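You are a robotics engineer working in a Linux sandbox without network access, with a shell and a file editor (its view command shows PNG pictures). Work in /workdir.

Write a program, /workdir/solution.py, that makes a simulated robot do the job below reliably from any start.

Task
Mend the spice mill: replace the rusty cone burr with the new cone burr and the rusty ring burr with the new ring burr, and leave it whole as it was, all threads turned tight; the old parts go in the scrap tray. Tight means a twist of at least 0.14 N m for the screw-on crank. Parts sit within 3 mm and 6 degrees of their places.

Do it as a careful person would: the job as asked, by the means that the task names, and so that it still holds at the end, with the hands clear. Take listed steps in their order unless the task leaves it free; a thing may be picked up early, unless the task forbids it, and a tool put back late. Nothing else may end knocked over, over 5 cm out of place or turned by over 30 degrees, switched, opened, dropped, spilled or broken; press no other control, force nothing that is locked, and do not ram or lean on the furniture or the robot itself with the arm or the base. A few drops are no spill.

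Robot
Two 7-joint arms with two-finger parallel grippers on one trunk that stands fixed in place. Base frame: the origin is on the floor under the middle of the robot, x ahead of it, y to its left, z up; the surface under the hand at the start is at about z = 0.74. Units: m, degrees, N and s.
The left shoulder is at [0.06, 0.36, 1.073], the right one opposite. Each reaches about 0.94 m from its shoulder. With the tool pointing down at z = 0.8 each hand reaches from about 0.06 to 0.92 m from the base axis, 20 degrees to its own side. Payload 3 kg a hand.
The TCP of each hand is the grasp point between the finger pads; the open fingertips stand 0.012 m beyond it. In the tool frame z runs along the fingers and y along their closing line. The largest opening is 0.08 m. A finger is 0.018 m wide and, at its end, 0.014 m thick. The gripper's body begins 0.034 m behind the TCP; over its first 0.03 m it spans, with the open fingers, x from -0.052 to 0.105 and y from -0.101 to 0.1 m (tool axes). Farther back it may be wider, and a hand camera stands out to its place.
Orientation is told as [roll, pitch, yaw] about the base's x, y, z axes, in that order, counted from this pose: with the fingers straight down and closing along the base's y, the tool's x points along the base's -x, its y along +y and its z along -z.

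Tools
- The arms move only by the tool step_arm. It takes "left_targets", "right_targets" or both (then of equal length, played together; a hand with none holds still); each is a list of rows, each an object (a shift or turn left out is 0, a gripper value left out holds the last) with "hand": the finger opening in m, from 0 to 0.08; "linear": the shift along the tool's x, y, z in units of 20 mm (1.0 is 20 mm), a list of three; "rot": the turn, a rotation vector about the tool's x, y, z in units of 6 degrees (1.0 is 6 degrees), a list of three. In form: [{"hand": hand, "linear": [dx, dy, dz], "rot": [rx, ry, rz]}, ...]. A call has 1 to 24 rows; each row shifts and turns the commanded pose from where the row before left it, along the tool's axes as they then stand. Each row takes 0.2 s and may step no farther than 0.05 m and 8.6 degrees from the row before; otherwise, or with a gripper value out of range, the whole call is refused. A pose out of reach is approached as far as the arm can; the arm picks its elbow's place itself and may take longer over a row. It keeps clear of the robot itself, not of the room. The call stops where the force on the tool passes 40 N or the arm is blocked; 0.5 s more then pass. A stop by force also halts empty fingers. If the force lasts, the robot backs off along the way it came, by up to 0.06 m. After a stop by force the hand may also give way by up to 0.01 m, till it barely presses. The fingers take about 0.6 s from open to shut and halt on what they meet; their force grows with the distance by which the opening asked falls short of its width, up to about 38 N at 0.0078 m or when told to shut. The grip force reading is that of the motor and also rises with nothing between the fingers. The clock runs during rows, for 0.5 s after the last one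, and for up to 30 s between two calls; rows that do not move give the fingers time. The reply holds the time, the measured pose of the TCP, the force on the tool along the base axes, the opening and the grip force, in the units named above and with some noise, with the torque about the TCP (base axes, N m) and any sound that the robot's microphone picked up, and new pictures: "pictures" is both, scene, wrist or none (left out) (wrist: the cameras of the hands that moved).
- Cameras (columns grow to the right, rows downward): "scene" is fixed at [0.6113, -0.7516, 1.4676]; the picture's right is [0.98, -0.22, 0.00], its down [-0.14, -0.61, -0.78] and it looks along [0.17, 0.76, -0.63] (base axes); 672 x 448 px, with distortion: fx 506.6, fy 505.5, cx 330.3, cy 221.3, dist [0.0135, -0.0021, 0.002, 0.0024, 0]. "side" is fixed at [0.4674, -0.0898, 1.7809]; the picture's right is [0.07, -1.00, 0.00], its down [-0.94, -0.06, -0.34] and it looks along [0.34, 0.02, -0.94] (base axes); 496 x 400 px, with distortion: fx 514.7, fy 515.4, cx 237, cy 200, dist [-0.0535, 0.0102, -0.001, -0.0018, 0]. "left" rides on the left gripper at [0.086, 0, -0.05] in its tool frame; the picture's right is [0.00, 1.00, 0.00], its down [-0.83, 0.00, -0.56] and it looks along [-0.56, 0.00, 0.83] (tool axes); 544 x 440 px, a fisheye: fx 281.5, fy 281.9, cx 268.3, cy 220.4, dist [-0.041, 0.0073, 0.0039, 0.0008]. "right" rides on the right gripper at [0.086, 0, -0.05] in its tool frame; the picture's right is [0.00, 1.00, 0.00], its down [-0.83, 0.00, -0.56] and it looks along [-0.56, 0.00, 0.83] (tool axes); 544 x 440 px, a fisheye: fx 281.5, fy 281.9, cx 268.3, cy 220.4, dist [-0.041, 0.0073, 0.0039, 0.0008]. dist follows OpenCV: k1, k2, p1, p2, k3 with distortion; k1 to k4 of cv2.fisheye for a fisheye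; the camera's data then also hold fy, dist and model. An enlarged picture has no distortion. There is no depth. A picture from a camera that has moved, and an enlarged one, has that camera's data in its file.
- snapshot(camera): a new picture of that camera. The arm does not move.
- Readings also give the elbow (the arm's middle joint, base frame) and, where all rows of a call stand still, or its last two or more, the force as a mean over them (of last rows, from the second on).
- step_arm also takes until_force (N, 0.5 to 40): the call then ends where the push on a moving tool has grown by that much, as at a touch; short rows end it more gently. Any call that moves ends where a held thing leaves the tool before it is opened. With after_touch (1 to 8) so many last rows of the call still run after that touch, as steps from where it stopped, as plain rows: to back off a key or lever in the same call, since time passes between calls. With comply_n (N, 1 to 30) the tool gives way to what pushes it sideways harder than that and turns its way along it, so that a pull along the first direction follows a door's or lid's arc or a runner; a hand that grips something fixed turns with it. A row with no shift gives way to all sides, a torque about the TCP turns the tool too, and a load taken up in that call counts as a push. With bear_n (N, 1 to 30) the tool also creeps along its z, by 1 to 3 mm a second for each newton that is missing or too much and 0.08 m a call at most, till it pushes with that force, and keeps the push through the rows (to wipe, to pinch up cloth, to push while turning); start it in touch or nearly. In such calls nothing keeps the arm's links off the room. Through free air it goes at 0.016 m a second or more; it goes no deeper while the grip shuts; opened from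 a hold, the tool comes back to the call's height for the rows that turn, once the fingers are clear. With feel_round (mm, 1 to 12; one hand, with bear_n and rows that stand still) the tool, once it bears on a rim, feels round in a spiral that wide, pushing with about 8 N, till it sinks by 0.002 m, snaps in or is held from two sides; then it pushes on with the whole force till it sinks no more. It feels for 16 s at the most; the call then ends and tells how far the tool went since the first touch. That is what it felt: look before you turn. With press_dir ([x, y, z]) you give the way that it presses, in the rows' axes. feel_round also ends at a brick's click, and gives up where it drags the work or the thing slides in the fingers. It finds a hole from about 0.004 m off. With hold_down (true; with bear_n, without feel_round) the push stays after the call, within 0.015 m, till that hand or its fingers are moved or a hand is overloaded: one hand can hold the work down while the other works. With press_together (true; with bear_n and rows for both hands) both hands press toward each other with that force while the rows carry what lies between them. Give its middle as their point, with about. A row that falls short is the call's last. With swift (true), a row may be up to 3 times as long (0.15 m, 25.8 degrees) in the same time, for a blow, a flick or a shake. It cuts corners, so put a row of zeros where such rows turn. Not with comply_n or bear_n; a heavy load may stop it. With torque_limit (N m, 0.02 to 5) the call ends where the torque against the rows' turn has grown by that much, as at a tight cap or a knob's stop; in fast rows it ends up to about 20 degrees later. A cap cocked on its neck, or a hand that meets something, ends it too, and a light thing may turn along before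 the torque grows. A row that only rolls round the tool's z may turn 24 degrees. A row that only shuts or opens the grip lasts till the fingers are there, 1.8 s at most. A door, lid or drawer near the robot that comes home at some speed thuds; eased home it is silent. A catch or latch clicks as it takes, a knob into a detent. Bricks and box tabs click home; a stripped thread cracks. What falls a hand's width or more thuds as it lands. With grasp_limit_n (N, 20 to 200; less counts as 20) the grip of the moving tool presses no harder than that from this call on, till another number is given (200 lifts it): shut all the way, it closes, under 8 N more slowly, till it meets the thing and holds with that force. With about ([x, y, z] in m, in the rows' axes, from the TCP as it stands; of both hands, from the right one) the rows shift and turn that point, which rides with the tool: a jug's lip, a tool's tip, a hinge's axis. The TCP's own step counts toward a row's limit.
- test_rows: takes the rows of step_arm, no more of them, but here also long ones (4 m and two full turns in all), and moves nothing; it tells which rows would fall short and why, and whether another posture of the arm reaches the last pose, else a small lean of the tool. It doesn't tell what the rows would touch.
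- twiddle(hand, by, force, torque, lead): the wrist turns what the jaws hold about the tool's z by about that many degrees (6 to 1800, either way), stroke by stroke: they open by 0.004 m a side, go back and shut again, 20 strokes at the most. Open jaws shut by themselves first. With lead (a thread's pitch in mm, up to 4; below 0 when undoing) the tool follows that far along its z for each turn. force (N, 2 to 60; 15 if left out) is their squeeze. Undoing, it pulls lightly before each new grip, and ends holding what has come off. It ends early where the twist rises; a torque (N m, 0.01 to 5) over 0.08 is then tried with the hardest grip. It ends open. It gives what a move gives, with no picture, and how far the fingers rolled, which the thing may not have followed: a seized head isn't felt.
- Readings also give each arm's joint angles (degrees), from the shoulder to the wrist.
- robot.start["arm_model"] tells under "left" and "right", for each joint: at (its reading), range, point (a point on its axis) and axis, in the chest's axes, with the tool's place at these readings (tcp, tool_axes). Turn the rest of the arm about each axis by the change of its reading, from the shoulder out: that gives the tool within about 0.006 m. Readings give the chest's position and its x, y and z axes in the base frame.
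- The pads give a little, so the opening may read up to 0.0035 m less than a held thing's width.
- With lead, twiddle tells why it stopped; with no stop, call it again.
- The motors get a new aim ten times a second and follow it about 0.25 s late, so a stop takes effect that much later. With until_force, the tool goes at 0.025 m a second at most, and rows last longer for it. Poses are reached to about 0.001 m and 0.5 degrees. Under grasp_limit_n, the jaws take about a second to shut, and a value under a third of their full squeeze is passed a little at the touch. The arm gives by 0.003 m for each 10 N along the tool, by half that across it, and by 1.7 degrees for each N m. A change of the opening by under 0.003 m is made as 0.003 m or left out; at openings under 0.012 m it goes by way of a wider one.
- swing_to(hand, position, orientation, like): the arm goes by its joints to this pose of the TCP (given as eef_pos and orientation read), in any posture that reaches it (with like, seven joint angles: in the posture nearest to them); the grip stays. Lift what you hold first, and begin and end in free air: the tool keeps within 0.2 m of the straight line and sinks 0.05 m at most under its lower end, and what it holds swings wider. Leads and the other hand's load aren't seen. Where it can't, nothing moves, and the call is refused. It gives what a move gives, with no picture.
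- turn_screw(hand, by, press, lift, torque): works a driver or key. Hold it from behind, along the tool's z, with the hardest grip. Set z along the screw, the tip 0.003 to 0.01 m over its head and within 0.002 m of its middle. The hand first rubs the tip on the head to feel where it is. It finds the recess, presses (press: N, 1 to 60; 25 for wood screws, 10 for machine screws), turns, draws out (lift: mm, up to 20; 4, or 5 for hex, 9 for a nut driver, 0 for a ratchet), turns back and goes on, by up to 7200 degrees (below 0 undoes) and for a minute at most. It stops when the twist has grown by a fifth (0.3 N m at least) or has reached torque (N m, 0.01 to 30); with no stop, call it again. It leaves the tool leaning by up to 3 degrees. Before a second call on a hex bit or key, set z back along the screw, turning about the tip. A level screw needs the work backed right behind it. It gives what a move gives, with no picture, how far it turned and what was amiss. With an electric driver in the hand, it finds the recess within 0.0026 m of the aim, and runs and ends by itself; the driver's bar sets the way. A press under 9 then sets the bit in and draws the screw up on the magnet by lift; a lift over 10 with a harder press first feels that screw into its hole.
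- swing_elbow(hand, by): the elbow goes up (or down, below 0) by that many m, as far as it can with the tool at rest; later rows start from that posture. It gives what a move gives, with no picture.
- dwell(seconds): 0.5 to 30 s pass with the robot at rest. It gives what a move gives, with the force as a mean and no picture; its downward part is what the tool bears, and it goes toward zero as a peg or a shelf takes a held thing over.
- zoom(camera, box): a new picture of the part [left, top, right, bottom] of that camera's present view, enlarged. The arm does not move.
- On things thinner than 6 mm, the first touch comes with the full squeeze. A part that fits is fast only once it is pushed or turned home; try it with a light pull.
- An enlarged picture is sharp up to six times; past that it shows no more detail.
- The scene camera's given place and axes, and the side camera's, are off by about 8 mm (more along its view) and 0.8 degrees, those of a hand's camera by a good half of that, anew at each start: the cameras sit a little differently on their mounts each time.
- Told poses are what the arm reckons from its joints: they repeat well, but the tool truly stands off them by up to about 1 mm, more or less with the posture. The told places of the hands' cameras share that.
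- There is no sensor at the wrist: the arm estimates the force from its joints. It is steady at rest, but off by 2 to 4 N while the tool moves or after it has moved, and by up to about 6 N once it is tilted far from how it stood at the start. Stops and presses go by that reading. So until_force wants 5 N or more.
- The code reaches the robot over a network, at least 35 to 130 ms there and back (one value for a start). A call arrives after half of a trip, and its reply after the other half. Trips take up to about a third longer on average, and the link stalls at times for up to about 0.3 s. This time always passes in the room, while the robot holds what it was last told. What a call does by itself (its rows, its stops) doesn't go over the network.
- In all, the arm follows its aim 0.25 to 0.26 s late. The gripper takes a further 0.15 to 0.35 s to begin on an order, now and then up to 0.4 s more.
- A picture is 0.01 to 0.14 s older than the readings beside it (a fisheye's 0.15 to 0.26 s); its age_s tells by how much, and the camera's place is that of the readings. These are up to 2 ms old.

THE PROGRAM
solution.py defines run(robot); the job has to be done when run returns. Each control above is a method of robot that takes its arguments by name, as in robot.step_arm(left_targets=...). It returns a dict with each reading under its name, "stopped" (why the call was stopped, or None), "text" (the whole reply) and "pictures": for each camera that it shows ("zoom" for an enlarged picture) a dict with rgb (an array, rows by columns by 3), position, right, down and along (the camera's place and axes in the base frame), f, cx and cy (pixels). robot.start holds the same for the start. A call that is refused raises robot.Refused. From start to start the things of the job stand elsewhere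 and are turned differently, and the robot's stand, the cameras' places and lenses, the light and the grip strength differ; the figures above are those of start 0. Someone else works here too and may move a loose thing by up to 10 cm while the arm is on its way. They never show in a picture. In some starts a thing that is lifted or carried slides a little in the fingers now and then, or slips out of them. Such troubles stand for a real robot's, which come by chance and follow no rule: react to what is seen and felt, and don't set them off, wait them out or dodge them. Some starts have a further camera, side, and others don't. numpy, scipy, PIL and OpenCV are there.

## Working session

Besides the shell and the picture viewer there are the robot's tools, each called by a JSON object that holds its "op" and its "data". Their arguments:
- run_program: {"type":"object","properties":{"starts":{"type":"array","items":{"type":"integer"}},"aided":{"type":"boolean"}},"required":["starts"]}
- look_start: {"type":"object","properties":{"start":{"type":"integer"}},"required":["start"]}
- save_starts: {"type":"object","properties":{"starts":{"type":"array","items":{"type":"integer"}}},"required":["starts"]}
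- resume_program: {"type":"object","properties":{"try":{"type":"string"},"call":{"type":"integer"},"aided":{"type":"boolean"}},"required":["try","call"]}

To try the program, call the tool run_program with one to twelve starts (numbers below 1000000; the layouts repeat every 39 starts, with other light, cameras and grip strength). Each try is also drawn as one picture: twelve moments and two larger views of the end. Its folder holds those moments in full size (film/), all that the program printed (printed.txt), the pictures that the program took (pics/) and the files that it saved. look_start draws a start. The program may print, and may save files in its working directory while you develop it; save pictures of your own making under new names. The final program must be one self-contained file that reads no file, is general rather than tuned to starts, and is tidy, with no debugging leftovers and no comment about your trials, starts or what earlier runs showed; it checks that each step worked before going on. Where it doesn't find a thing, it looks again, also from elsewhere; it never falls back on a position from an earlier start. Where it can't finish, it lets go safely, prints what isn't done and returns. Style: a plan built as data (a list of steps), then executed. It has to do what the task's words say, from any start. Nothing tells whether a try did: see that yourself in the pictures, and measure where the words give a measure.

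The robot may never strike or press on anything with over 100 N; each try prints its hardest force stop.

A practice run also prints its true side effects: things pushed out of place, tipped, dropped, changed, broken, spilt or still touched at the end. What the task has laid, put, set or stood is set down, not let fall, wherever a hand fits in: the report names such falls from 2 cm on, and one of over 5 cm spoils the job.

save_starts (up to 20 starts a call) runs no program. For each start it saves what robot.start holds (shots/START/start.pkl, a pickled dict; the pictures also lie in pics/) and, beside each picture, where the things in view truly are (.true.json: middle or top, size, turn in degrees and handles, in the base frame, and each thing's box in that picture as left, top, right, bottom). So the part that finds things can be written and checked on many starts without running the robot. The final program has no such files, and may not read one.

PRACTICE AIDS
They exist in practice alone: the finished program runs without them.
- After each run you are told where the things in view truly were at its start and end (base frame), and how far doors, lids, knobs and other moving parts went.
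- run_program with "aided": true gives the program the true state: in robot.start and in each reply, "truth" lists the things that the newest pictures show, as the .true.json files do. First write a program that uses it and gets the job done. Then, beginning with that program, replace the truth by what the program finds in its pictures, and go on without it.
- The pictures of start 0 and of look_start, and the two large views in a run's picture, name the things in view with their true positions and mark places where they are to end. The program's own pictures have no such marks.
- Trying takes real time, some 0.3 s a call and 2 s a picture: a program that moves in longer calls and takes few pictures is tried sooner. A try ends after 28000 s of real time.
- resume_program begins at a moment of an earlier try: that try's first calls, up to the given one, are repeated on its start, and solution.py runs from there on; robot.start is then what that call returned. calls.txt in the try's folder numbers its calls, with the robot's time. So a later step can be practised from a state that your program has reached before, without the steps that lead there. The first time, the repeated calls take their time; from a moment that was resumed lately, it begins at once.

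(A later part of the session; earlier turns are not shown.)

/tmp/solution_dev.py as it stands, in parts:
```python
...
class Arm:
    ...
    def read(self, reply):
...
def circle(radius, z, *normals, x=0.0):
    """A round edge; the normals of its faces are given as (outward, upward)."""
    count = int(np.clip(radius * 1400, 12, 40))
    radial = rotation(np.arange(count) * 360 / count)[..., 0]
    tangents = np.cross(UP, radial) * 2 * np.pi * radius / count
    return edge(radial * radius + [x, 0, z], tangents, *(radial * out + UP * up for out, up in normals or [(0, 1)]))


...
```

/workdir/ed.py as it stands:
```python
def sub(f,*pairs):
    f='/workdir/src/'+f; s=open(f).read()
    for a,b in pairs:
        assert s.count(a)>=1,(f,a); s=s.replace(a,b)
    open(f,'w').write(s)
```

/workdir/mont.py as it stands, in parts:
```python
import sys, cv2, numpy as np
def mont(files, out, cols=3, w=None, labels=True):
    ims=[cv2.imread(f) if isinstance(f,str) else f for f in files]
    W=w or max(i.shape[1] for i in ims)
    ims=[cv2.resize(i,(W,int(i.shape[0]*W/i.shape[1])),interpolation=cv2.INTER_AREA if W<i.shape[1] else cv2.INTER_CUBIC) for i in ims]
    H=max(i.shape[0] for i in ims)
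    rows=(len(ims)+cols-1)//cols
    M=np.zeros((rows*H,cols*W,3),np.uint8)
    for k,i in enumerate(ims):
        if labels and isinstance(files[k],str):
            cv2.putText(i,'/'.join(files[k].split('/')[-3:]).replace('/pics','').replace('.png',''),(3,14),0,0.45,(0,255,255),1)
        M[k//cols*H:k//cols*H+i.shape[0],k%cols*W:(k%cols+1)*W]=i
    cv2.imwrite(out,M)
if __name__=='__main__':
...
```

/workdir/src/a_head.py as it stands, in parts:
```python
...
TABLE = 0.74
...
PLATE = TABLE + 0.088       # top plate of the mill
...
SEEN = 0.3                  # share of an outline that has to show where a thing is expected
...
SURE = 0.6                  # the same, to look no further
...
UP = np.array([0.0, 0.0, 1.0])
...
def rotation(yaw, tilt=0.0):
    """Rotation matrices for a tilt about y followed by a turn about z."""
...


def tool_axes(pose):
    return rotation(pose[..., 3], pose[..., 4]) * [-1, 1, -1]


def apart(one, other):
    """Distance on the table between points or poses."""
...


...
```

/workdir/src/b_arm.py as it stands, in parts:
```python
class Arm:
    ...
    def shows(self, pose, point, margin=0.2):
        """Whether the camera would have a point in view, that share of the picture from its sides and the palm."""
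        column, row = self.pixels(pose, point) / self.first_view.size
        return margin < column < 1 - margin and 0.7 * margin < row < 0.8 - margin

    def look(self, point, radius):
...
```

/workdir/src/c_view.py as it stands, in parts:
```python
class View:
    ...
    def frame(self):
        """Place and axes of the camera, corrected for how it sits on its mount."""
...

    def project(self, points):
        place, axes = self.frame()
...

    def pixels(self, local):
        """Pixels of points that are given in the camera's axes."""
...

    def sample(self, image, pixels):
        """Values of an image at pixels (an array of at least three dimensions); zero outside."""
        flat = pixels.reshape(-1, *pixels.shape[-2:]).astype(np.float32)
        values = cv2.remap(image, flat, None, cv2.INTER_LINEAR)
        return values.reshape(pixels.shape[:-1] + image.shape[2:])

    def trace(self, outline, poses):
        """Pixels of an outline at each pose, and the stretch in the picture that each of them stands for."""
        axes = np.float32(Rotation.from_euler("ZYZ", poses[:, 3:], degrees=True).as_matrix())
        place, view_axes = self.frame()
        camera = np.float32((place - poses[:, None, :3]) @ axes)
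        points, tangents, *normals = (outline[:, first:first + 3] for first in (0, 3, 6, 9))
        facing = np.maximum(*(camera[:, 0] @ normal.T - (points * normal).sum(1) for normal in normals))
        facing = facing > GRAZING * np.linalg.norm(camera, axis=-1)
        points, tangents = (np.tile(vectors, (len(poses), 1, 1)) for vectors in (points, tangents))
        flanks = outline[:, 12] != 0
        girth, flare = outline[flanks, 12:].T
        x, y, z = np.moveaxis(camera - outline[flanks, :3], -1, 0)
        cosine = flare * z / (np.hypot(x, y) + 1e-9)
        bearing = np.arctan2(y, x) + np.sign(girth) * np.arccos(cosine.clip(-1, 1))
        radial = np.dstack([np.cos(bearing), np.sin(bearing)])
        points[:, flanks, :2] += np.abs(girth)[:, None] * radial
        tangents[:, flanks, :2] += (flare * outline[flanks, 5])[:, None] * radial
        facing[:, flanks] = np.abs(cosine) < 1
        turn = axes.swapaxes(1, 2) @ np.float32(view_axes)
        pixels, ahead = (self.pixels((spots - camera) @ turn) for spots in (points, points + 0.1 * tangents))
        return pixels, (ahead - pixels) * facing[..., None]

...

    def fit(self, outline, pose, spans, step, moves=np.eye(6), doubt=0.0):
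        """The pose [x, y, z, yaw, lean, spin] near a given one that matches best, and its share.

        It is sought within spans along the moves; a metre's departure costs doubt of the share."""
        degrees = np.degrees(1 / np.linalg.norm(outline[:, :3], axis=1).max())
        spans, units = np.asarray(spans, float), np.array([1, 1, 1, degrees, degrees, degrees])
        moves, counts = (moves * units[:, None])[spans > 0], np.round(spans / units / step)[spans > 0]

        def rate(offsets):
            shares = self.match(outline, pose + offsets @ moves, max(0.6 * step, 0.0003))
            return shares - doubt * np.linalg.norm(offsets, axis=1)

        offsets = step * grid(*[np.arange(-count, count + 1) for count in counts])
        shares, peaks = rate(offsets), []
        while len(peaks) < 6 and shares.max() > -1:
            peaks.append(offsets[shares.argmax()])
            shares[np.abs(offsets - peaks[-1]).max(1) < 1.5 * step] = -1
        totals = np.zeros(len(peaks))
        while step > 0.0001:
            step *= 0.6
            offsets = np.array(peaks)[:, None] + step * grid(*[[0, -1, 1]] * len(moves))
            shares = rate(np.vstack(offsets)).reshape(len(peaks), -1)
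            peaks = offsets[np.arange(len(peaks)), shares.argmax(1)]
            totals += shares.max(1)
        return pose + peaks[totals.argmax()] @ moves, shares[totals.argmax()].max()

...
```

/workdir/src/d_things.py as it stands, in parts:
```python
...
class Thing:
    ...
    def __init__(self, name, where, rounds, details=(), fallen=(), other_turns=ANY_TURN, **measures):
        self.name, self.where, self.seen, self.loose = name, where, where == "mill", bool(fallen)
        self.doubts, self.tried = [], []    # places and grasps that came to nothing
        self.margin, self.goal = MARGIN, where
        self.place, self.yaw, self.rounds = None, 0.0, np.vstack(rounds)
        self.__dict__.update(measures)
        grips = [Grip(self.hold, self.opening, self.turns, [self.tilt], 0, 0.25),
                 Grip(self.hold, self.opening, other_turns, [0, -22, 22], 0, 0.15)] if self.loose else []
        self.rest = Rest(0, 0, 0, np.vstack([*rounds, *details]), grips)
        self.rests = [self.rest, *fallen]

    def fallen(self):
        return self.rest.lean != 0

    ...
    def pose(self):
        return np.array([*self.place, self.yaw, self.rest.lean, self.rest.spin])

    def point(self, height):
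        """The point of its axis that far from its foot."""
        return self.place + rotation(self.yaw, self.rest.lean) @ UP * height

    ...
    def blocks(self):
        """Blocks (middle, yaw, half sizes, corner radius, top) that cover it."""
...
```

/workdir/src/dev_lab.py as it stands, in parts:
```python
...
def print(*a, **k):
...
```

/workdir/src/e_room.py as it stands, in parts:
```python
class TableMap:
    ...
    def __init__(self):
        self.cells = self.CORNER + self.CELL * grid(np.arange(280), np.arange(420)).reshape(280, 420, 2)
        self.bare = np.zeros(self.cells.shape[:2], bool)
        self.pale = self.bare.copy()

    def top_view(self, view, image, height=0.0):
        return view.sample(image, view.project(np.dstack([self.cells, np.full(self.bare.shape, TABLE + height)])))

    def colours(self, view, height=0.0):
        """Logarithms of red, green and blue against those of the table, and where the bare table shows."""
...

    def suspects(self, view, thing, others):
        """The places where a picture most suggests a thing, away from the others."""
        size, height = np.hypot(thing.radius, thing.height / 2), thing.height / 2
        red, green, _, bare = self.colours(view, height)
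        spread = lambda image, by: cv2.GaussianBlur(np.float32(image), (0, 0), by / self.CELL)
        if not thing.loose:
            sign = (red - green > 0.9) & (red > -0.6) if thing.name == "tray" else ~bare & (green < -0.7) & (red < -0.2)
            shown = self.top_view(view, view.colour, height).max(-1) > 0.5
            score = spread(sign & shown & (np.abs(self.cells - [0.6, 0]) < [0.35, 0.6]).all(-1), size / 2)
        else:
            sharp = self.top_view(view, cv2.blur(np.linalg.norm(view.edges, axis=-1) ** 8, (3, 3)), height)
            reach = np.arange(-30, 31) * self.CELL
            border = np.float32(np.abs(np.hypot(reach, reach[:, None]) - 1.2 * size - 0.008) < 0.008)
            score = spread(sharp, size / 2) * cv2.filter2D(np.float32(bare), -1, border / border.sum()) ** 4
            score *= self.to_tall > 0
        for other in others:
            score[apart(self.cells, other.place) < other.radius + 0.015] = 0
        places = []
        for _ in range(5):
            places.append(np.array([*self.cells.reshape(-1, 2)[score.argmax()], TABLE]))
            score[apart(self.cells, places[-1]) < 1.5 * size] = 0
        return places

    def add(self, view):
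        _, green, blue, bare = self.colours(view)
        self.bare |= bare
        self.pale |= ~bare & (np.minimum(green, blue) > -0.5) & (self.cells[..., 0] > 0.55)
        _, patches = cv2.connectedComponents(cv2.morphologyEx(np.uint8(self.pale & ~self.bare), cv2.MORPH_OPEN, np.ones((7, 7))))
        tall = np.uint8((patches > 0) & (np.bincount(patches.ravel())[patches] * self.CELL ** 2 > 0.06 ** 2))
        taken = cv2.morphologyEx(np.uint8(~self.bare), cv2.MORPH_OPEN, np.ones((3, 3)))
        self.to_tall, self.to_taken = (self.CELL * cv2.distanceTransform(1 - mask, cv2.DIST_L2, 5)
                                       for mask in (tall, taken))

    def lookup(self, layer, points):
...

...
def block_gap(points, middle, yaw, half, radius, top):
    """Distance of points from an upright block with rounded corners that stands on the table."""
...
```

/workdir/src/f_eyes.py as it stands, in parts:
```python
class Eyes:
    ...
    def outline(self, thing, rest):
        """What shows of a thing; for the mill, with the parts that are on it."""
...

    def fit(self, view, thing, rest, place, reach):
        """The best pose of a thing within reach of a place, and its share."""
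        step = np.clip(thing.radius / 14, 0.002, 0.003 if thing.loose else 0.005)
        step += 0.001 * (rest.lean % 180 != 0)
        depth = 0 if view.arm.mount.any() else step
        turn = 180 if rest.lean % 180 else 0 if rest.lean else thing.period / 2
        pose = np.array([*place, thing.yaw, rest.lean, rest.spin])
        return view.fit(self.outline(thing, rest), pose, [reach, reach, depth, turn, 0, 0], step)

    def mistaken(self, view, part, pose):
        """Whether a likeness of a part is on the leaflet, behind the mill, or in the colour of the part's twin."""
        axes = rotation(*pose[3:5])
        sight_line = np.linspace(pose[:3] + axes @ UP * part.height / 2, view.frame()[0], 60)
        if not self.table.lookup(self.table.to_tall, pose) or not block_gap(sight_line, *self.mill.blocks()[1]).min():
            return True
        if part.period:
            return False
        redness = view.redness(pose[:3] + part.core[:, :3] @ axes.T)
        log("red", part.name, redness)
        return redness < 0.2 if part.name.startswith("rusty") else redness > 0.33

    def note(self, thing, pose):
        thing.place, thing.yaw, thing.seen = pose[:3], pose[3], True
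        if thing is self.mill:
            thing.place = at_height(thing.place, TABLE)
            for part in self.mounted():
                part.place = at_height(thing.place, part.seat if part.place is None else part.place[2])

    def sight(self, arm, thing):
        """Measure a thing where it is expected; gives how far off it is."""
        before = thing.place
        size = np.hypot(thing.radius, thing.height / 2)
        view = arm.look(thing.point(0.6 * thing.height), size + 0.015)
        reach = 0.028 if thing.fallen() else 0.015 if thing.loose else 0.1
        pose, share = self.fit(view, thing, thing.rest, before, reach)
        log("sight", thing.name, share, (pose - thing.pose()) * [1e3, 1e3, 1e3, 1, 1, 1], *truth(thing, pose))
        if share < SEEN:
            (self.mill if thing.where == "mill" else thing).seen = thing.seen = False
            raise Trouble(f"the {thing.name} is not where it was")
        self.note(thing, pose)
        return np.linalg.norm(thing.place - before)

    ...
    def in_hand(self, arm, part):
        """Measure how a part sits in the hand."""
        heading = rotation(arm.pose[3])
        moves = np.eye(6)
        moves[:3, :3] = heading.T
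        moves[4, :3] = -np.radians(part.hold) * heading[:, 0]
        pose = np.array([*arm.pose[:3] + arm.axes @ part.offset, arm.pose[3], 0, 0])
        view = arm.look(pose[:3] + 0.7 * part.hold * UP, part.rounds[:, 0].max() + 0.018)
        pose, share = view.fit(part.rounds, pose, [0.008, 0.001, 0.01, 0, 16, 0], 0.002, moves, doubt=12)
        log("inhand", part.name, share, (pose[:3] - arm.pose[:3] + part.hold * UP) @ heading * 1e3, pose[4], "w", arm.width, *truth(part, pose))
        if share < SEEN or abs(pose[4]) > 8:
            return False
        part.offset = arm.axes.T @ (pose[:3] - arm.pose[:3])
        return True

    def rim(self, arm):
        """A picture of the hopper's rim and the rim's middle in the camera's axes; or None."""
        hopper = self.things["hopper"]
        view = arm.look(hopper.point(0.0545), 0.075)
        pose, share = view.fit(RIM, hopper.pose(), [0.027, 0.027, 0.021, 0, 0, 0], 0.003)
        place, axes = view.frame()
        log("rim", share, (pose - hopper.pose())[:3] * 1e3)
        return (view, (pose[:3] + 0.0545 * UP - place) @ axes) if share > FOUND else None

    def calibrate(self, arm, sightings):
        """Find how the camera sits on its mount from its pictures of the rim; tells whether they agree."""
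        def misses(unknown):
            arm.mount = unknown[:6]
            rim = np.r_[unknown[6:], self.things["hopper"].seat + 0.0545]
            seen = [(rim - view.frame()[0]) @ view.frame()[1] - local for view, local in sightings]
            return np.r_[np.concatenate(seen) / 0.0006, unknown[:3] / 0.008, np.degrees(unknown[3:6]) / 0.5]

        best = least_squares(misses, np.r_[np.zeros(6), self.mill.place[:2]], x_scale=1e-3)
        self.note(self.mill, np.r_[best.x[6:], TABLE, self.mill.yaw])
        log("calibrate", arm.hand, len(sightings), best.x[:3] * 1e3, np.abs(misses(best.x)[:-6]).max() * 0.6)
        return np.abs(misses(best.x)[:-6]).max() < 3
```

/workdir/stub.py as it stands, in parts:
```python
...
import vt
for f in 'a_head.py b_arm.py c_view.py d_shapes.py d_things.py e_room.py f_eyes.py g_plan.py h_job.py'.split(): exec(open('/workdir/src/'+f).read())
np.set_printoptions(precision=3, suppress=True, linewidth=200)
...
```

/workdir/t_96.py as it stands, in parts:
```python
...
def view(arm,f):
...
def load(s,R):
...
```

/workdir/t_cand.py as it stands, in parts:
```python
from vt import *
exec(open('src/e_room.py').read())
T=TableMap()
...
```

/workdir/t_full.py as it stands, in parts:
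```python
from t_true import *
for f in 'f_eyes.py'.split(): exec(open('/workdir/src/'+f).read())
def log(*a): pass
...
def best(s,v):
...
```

```bash
cd /workdir; cat > e1.py <<'E'
from ed import sub
sub('a_head.py',
('''def tool_axes(pose):''','''def attitude(poses):
    """Rotation matrices for poses [x, y, z, yaw, lean, spin, tip about x, tip about y] of things."""
    tips = Rotation.from_rotvec(poses[..., 6:] @ np.eye(2, 3), degrees=True)
    return (tips * Rotation.from_euler("ZYZ", poses[..., 3:6], degrees=True)).as_matrix()


def tool_axes(pose):'''))
sub('c_view.py',
('''np.float32(Rotation.from_euler("ZYZ", poses[:, 3:], degrees=True).as_matrix())''','np.float32(attitude(poses))'),
('''moves=np.eye(6), doubt=0.0):
        """The pose [x, y, z, yaw, lean, spin] near a given one''','''moves=np.eye(8), doubt=0.0):
        """The pose near a given one'''),
('''        spans, units = np.asarray(spans, float), np.array([1, 1, 1, degrees, degrees, degrees])
''','''        spans, units = np.pad(spans, (0, 8 - len(spans))), np.repeat([1, degrees], [3, 5])
'''))
sub('d_things.py',
('''        self.place, self.yaw, self.rounds = None, 0.0, np.vstack(rounds)
''','''        self.place, self.yaw, self.tip, self.rounds = None, 0.0, np.zeros(2), np.vstack(rounds)
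        self.astray = False                 # whether it was lost and has not been taken up since
'''),
('return self.rest.lean != 0','return self.rest.lean != 0 or self.tip.any()'),
('self.rest.lean, self.rest.spin])','self.rest.lean, self.rest.spin, *self.tip])'),
('self.place + rotation(self.yaw, self.rest.lean) @ UP * height','self.place + attitude(self.pose()) @ UP * height'),
)
sub('f_eyes.py',
('''    def fit(self, view, thing, rest, place, reach):
        """The best pose of a thing within reach of a place, and its share."""''','''    def fit(self, view, thing, rest, place, reach, tip=(0, 0)):
        """The best pose of a thing within reach of a place, and its share."""'''),
('''        pose = np.array([*place, thing.yaw, rest.lean, rest.spin])
        return view.fit(self.outline(thing, rest), pose, [reach, reach, depth, turn, 0, 0], step)
''','''        pose = np.array([*place, thing.yaw, rest.lean, rest.spin, *tip])
        flat = view.fit(self.outline(thing, rest), pose, [reach, reach, depth, turn], step)
        if not thing.astray or not SEEN / 2 < flat[1] < SURE:
            return flat
        return max(flat, self.propped(view, rest.outline, flat[0]), key=lambda fit: fit[1])

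    def propped(self, view, outline, pose):
        """The best pose near a given one of a part that leans on something, and its share less a toll."""
        step = 0.12 * np.linalg.norm(outline[:, :3], axis=1).max()
        sight_line = view.frame()[0] - pose[:3]
        moves = np.eye(8)
        moves[2, :3] = sight_line / sight_line[2]
        moves[6:, :3] = np.radians(np.cross(attitude(pose) @ outline[:, :3].mean(0), np.eye(2, 3)))
        pose, share = view.fit(outline, pose, [2 * step, 2 * step, step, 7, 0, 0, 28, 28], step, moves)
        return pose, share - 0.1
'''),
('axes = rotation(*pose[3:5])','axes = attitude(pose)'),
('thing.place, thing.yaw, thing.seen = pose[:3], pose[3], True','thing.place, thing.yaw, thing.tip, thing.seen = pose[:3], pose[3], pose[6:], True'),
('self.fit(view, thing, thing.rest, before, reach)','self.fit(view, thing, thing.rest, before, reach, thing.tip)'),
('[1e3, 1e3, 1e3, 1, 1, 1]','[1e3, 1e3, 1e3, 1, 1, 1, 1, 1]'),
('moves = np.eye(6)','moves = np.eye(8)'),
('arm.pose[3], 0, 0])','arm.pose[3], 0, 0, 0, 0])'),
('[0.008, 0.001, 0.01, 0, 16, 0]','[0.008, 0.001, 0.01, 0, 16]'),
('[0.027, 0.027, 0.021, 0, 0, 0]','[0.027, 0.027, 0.021]'),
('np.r_[best.x[6:], TABLE, self.mill.yaw]','np.r_[best.x[6:], self.mill.pose()[2:]]'),
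)
E
python3 e1.py; cat > t_90.py <<'E'
from t_96 import *
job=load(12,'runs/042_start90'); arm=job.arms[0]; arm.mount=np.array([3.9e-3,-1.5e-3,-0.5e-3,0,0,0]); T=job.things; E=job.eyes
th=T['new ring']; th.astray=True; R='runs/042_start90/pics/'
for f,place,reach in (('474',[0.66,-0.07,TABLE],.04),('475',[0.68,-0.05,TABLE],.04),('476',[0.591,0.015,PLATE],0.003),('500',[0.591,0.015,PLATE],0.055),('507',[0.609,-0.022,PLATE],0.028),('482',[0.591,0.007,PLATE],0.028)):
    v=view(arm,R+f+'_zoom')
    for rest in th.rests:
        t=time.time(); th.astray=False; p0,s0=E.fit(v,th,rest,np.array(place)+rest.rise*UP,reach); t1=time.time(); p,s=E.propped(v,rest.outline,p0)
        print(f,rest.lean,round(s0,2),p0[:4],'->',round(s+.1,2),p[:3]+attitude(p)@UP*0.012,p[3],p[6:],round(t1-t,1),round(time.time()-t1,1))
E
python3 t_90.py
```

```text
474 0 0.17 [  0.682  -0.045   0.74  -79.   ] -> 0.49 [ 0.675 -0.04   0.76 ] -73.35490517978667 [ 1.426 25.456] 0.1 0.7
474 -180 0.27 [  0.679  -0.041   0.764 -79.   ] -> 0.68 [ 0.676 -0.04   0.757] -81.81444202828038 [ 1.428 24.886] 0.1 0.7
474 -90 0.23 [  0.688  -0.046   0.763 -15.883] -> 0.29 [ 0.674 -0.04   0.752] -29.71763867757148 [-27.194  18.004] 0.7 0.7
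475 0 0.19 [  0.685  -0.045   0.74  -79.   ] -> 0.45 [ 0.676 -0.04   0.758] -86.27990017097432 [ 1.183 24.779] 0.1 0.7
475 -180 0.28 [  0.679  -0.041   0.764 -79.   ] -> 0.69 [ 0.676 -0.04   0.758] -78.37031479948887 [ 1.592 25.288] 0.1 0.7
475 -90 0.24 [   0.668   -0.043    0.763 -182.872] -> 0.36 [ 0.681 -0.04   0.762] -169.7346319185728 [-16.565  -7.769] 0.7 0.7
476 0 0.21 [  0.592   0.011   0.828 -79.   ] -> 0.36 [0.591 0.011 0.843] -85.18867463984675 [33.859 -1.579] 0.1 0.7
476 -180 0.37 [  0.592   0.009   0.852 -79.   ] -> 0.48 [0.589 0.014 0.831] -84.3206683320003 [ 6.469 11.102] 0.1 0.7
476 -90 0.26 [   0.589    0.017    0.851 -236.949] -> 0.35 [0.593 0.013 0.843] -235.36409369360163 [-25.433 -15.95 ] 0.1 0.7
500 0 0.28 [  0.586   0.014   0.828 -79.   ] -> 0.41 [0.585 0.014 0.844] -82.3359498635269 [ 0.569 -1.053] 0.1 0.7
500 -180 0.4 [  0.586   0.015   0.852 -79.   ] -> 0.47 [0.585 0.013 0.843] -76.37369787691217 [-1.906 -0.776] 0.1 0.7
500 -90 0.46 [ 0.611 -0.021  0.851 86.406] -> 0.48 [ 0.605 -0.031  0.861] 88.19917314062397 [  2.894 -28.84 ] 1.2 0.7
507 0 0.26 [  0.591   0.003   0.828 -79.   ] -> 0.26 [0.589 0.004 0.842] -77.73930950421774 [28.211 14.302] 0.1 0.7
507 -180 0.34 [  0.591   0.003   0.852 -79.   ] -> 0.34 [0.588 0.002 0.841] -91.69774507857272 [19.233 -3.77 ] 0.1 0.7
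507 -90 0.33 [   0.614   -0.032    0.851 -182.021] -> 0.41 [ 0.632 -0.032  0.85 ] -185.44733998085349 [-23.008 -11.094] 0.4 0.7
482 0 0.28 [  0.583   0.016   0.828 -79.   ] -> 0.33 [0.581 0.02  0.845] -66.49652006630615 [  7.115 -18.011] 0.1 0.8
482 -180 0.34 [  0.583   0.016   0.852 -79.   ] -> 0.46 [0.584 0.015 0.843] -70.91441959511383 [-9.778 -7.302] 0.1 0.8
482 -90 0.25 [  0.574   0.012   0.851 -56.182] -> 0.36 [0.579 0.018 0.846] -49.067017849082 [-14.203 -25.813] 0.4 0.8
```

```bash
cd /workdir; cat > e2.py <<'E'
from ed import sub
s=open('src/e_room.py').read()
a=s.index('    def suspects('); b=s.index('    def add(')
s=s[:a]+'''    def unexplained(self, view, height, others):
        """Where the top view at a height shows the table top, and none of the other things in front of it."""
        camera = view.frame()[0]
        rays = np.dstack([(self.cells - camera[:2]) / (TABLE + height - camera[2]), np.ones(self.bare.shape)])
        clear = self.lookup(self.top, camera + rays * (TABLE - camera[2]))
        for block in (block for other in others for block in other.blocks(tops=True)):
            for z in np.linspace(TABLE, block[-1], 4):
                clear[clear] = block_gap(camera + rays[clear] * (z - camera[2]), *block) > 0.01
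        return clear

    def suspects(self, view, thing, others):
        """The places where a picture most suggests a thing, away from the others."""
        size, height = np.hypot(thing.radius, thing.height / 2), thing.height / 2
        red, green, _, bare = self.colours(view, height)
        shown = self.top_view(view, view.colour, height).max(-1) > 0.5
        spread = lambda image, by: cv2.GaussianBlur(np.float32(image), (0, 0), by / self.CELL)
        if not thing.loose:
            sign = (red - green > 0.9) & (red > -0.6) if thing.name == "tray" else ~bare & (green < -0.7) & (red < -0.2)
            score = spread(sign & shown & (np.abs(self.cells - [0.6, 0]) < [0.35, 0.6]).all(-1), size / 2)
            for other in others:
                score[apart(self.cells, other.place) < other.radius + 0.015] = 0
        else:
            clear = shown & self.unexplained(view, height, others)
            sharp = self.top_view(view, cv2.blur(np.linalg.norm(view.edges, axis=-1) ** 8, (3, 3)), height)
            reach = np.arange(-30, 31) * self.CELL
            border = np.float32(np.abs(np.hypot(reach, reach[:, None]) - 1.2 * size - 0.008) < 0.008)
            free, whole = (cv2.filter2D(np.float32(mask), -1, border / border.sum()) for mask in (bare & clear, clear))
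            score = spread(sharp * clear, size / 2) * (free / (whole + 0.05)) ** 4
        places, least = [], 0.1 * score.max()
        while len(places) < 5 and score.max() > least:
            places.append(np.array([*self.cells.reshape(-1, 2)[score.argmax()], TABLE]))
            self.last.append(score.max())
            score[apart(self.cells, places[-1]) < 1.5 * size] = 0
        return places

'''+s[b:]
open('src/e_room.py','w').write(s)
sub('e_room.py',('''        self.to_tall, self.to_taken =''','''        filled = cv2.morphologyEx(np.uint8(self.bare), cv2.MORPH_CLOSE, np.ones((21, 21)))
        self.top = cv2.morphologyEx(filled, cv2.MORPH_ERODE, np.ones((5, 5))) > 0
        self.to_tall, self.to_taken ='''),('(tops=True)','()'),('        self.pale = self.bare.copy()\n','        self.pale = self.bare.copy()\n        self.last = []\n'))
E
python3 e2.py; cat > t_sus.py <<'E'
from t_96 import *
def show_sus(job,arm,f,th,true):
    v=view(arm,f); others=[o for o in job.things.values() if o is not th and o.seen and o.where=='table']
    job.table.last=[]; t=time.time(); ps=job.table.suspects(v,th,others)
    print(f[5:],th.name,[(int(apart(p,true)*1000),round(float(s)*1000,1)) for p,s in zip(ps,job.table.last)],round(time.time()-t,1))
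job=load(0,'runs/042_start78'); T=job.things; T['crank'].where='table'; T['crank'].place=np.array([0.52,-0.105,TABLE]); T['crank'].yaw=-76
for f in '210 218 223 231 241'.split(): show_sus(job,job.arms[0],f'runs/042_start78/pics/{f}_right',T['hopper'],[0.395,-0.436])
job=load(12,'runs/042_start90'); T=job.things
for n,p,y in (('crank',[0.661,-0.385],-75),('hopper',[0.484,-0.456],0)): T[n].where='table'; T[n].place=np.array([*p,TABLE]); T[n].yaw=y
T['new cone'].where='mill'
for f in '473 498'.split(): show_sus(job,job.arms[0],f'runs/042_start90/pics/{f}_right',T['new ring'],[0.674,-0.043])
import re
for d in sorted(glob.glob('runs/04[012]_*')):
    s=int(d.split('start')[1])%39; job=load(s,d); T=job.things
    r=[]
    for n in 'new ring','new cone':
        T['new cone'].seen=False
        for arm,f in zip(job.arms,('003_right','004_left')):
            others=[o for o in T.values() if o is not T[n] and o.seen and o.where=='table']; job.table.last=[]
            ps=job.table.suspects(view(arm,d+'/pics/'+f),T[n],others); k=[i for i,p in enumerate(ps) if apart(p,T[n].place)<0.035]
            r.append(f"{k[0] if k else '-'}/{len(ps)} {job.table.last[k[0]]*1000 if k else 0:3.0f}")
    print(d[5:],' | '.join(r))
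E
python3 t_sus.py
```

```text
042_start78/pics/210_right hopper [(779, 46.6), (24, 44.2), (540, 35.2), (727, 29.6), (1229, 20.6)] 0.2
042_start78/pics/218_right hopper [(314, 37.9), (35, 28.3), (357, 18.8), (603, 17.7), (595, 14.0)] 0.2
042_start78/pics/223_right hopper [(874, 63.3), (852, 31.4), (1115, 27.8), (1229, 27.4), (754, 24.9)] 0.2
042_start78/pics/231_right hopper [(24, 58.7), (893, 44.2), (780, 40.5), (733, 27.5), (746, 18.1)] 0.2
042_start78/pics/241_right hopper [(894, 66.9), (910, 56.2), (872, 49.7), (871, 49.0), (35, 37.9)] 0.2
042_start90/pics/473_right new ring [(24, 104.9), (176, 54.4), (105, 49.7), (426, 45.9), (359, 43.8)] 0.2
042_start90/pics/498_right new ring [(176, 52.3), (489, 47.1), (452, 46.6), (564, 45.9), (415, 44.9)] 0.2
040_start40 1/5 140 | -/5   0 | 0/5 147 | 0/5 155
040_start42 0/5 156 | -/5   0 | 0/5 118 | 0/5 154
040_start44 0/5 143 | 0/5 167 | 0/5 123 | 0/5 138
040_start45 0/5 137 | 0/5 198 | 0/5  88 | 4/5 117
040_start47 0/5 131 | 0/5 195 | -/5   0 | 0/5 141
040_start48 0/5 128 | 0/5 177 | 0/5 114 | 3/5 120
040_start50 0/5 148 | 0/5 154 | 0/5 114 | -/5   0
040_start51 0/5 164 | -/5   0 | 0/5 108 | 0/5 160
040_start53 0/5 149 | 0/5 234 | 0/5 100 | 1/5 115
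040_start54 1/5 117 | 0/5 191 | 0/5 118 | -/5   0
040_start56 0/5 189 | 0/5 244 | 0/5 115 | -/5   0
040_start58 0/5 177 | 0/5 246 | 0/5 136 | 0/5 219
041_start42 0/5 155 | -/5   0 | 0/5 128 | 0/5 162
041_start53 0/5 160 | 0/5 214 | 0/5  93 | 2/5 109
041_start78 0/5 155 | 0/5 196 | 0/5 114 | 0/5 163
041_start80 0/5 133 | 0/5 195 | 0/5 116 | 0/5 177
041_start82 0/5 165 | 0/5 208 | 1/5 100 | 0/5 140
041_start85 0/5 146 | 0/5 197 | 0/5 112 | 1/5 168
041_start88 0/5 160 | 0/5 194 | 0/5 107 | 4/5 120
041_start91 -/5   0 | 0/5 163 | 0/5 104 | 3/5  58
041_start94 0/5 135 | 0/5 195 | 0/5 111 | -/5   0
041_start96 0/5 138 | 0/5 181 | 0/5  94 | -/5   0
042_start78 0/5 150 | 0/5 205 | 0/5 125 | 0/5 162
042_start79 0/5 152 | -/5   0 | 0/5 134 | 0/5 193
042_start81 0/5 146 | -/5   0 | 0/5 115 | 1/5 147
042_start83 0/5 150 | 0/5 174 | 0/5  98 | 2/5 148
042_start84 0/5 148 | 0/5 189 | 0/5  83 | 1/5 134
042_start86 0/5 129 | 0/5 192 | -/5   0 | 1/5 143
042_start87 0/5 150 | 0/5 193 | 1/5  94 | 0/5 151
042_start89 0/5 127 | 0/5 149 | 0/5 107 | -/5   0
042_start90 0/5 151 | -/5   0 | 0/5 114 | 0/5 118
042_start92 0/5 171 | 0/5 188 | 0/5 100 | -/5   0
042_start93 0/5 134 | 0/5 192 | 0/5 121 | -/5   0
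042_start96 0/5 128 | 0/5 174 | 0/5 105 | -/5   0
```

```bash
cd /workdir; cat > t_sus2.py <<'E'
from t_96 import *
from mont import mont
def pic(job,arm,f,th):
    v=view(arm,f); others=[o for o in job.things.values() if o is not th and o.seen and o.where=='table']; M=job.table; M.last=[]
    ps=M.suspects(v,th,others); h=th.height/2
    im=M.top_view(v,v.rgb,h)[:,:,::-1].copy(); c=M.unexplained(v,h,others); im[~c]=im[~c]//2+np.uint8([60,0,0])
    for k,p in enumerate(ps):
        i,j=((p[:2]-M.CORNER)/M.CELL).astype(int); cv2.circle(im,(int(j),int(i)),8,(0,0,255)); cv2.putText(im,str(k),(int(j)+8,int(i)),0,0.4,(0,0,255))
    return im
ims=[]
job=load(0,'runs/042_start78'); T=job.things; T['crank'].where='table'; T['crank'].place=np.array([0.52,-0.105,TABLE]); T['crank'].yaw=-76
for f in '210 218 223 241'.split(): ims.append(pic(job,job.arms[0],f'runs/042_start78/pics/{f}_right',T['hopper']))
for d in '041_start91 040_start47 042_start86 042_start93 042_start79'.split():
    job=load(int(d.split('start')[1])%39,'runs/'+d); T=job.things; T['new cone'].seen=False
    k=int(d in('042_start93','042_start79')); ims.append(pic(job,job.arms[k],f"runs/{d}/pics/{['003_right','004_left'][k]}",T['new ring' if d in ('041_start91','042_start79') else 'new cone']))
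mont(ims,'m1.png',3,420)
E
python3 t_sus2.py
```

```text
(no output)
```

View /workdir/m1.png

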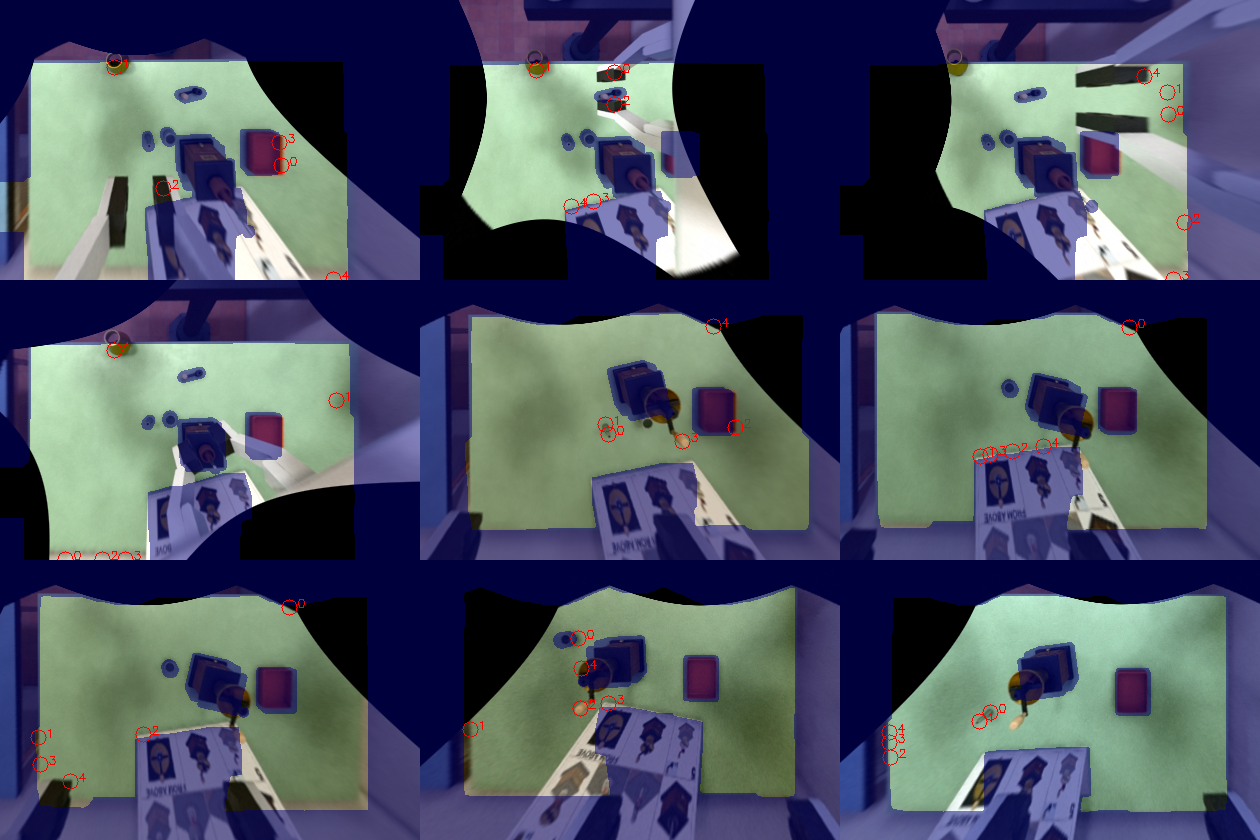

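```bash
cd /workdir; cat > e3.py <<'E'
from ed import sub
sub('e_room.py',
('''        shown = self.top_view(view, view.colour, height).max(-1) > 0.5
''','''        points = np.dstack([self.cells, np.full(self.bare.shape, TABLE + height)])
        shown = view.within(view.project(points), 0.07)
'''),
('''            score = spread(sharp * clear, size / 2) * (free / (whole + 0.05)) ** 4
''','''            distance = np.linalg.norm(points - view.frame()[0], axis=-1)
            score = spread(sharp * clear / distance, size / 2) * (free / (whole + 0.5)) ** 4
'''),
('np.ones((5, 5))) > 0','np.ones((7, 7))) > 0'),('*block) > 0.01','*block) > 0.012'),
('0.1 * score.max()','0.15 * score.max()'),
)
sub('c_view.py',('''    def sample(self, image''','''    def within(self, pixels, margin):
        """Whether pixels are that share of the picture away from its sides and the palm."""
        column, row = np.moveaxis(pixels / self.size, -1, 0)
        return (np.abs(column - 0.5) < 0.5 - margin) & (0.7 * margin < row) & (row < 0.8 - margin)

    def sample(self, image'''))
sub('b_arm.py',('''        """Whether the camera would have a point in view, that share of the picture from its sides and the palm."""
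        column, row = self.pixels(pose, point) / self.first_view.size
        return margin < column < 1 - margin and 0.7 * margin < row < 0.8 - margin
''','''        return self.first_view.within(self.pixels(pose, point), margin)
'''))
E
python3 e3.py; sed -i "s/ and o.seen and o.where=='table'/ and o.seen/" t_sus.py t_sus2.py; python3 t_sus.py | cut -c1-150;  python3 t_sus2.py
```

```text
042_start78/pics/210_right hopper [(35, 15.0), (455, 7.5), (482, 5.6), (791, 2.7)] 0.2
042_start78/pics/218_right hopper [(52, 8.9), (301, 3.6), (337, 2.0), (252, 1.7)] 0.2
042_start78/pics/223_right hopper [(529, 6.3), (484, 4.7), (68, 2.7), (342, 1.6)] 0.2
042_start78/pics/231_right hopper [(39, 16.0), (751, 7.5), (791, 5.0), (743, 3.7), (762, 2.5)] 0.2
042_start78/pics/241_right hopper [(57, 9.3), (353, 1.5), (482, 1.4)] 0.2
042_start90/pics/473_right new ring [(28, 45.3), (76, 15.4), (114, 13.4), (178, 13.1), (620, 12.3)] 0.2
042_start90/pics/498_right new ring [(445, 12.2), (172, 8.7), (471, 8.3), (41, 7.9), (506, 7.5)] 0.2
040_start40 0/5  61 | -/5   0 | 0/4  58 | 0/5  45
040_start42 1/4  36 | -/5   0 | 0/2  57 | 2/5  13
040_start44 0/5  64 | 0/5  60 | 0/5  49 | 0/5  46
040_start45 0/5  64 | 0/5  69 | 0/4  40 | 0/5  41
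040_start47 0/5  62 | 0/5  60 | -/5   0 | 0/5  36
040_start48 0/5  62 | 0/5  73 | 0/4  53 | 0/5  35
040_start50 0/5  76 | 0/5  47 | 0/5  51 | -/5   0
040_start51 0/5  65 | -/5   0 | 0/5  52 | 0/5  59
040_start53 0/5  57 | 0/5  76 | 0/5  41 | 0/5  51
040_start54 0/5  61 | -/5   0 | 0/4  52 | -/5   0
040_start56 0/5  78 | 0/5  52 | 0/5  44 | -/5   0
040_start58 0/5  72 | 0/5  73 | 0/4  54 | 1/5  19
041_start42 1/4  35 | -/5   0 | 0/2  61 | 1/5  17
041_start53 0/5  61 | 0/5  69 | 0/5  38 | 0/5  48
041_start78 0/5  60 | 0/5  51 | 0/5  48 | 0/5  49
041_start80 0/5  70 | 4/5  16 | 0/5  47 | 0/5  43
041_start82 0/5  65 | 0/5  65 | 0/5  40 | 0/5  35
041_start85 0/5  67 | 0/5  67 | 0/5  55 | -/5   0
041_start88 0/5  74 | 2/5  26 | 0/5  50 | 0/4  51
041_start91 3/5  13 | 0/5  58 | 0/5  41 | -/5   0
041_start94 0/5  63 | 0/5  43 | 0/5  46 | -/5   0
041_start96 0/5  66 | 0/5  65 | 0/5  42 | -/5   0
042_start78 0/5  57 | 0/5  53 | 0/5  52 | 0/5  48
042_start79 0/5  67 | -/5   0 | 0/5  53 | 0/5  57
042_start81 1/5  30 | -/5   0 | 0/5  55 | -/5   0
042_start83 0/5  67 | 0/5  64 | 0/5  38 | 0/5  47
042_start84 0/5  69 | 0/5  66 | 0/5  37 | 0/5  53
042_start86 0/5  61 | 0/5  63 | -/5   0 | 0/5  33
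042_start87 0/5  73 | 0/5  79 | 0/5  42 | 0/5  43
042_start89 0/5  66 | 0/5  42 | 0/4  49 | -/5   0
042_start90 0/5  60 | -/5   0 | 0/4  55 | 0/5  44
042_start92 0/5  66 | 0/5  62 | 0/5  41 | 0/5  53
042_start93 0/5  70 | -/5   0 | 0/4  52 | -/5   0
042_start96 0/5  61 | 0/5  62 | 0/5  47 | -/5   0
```

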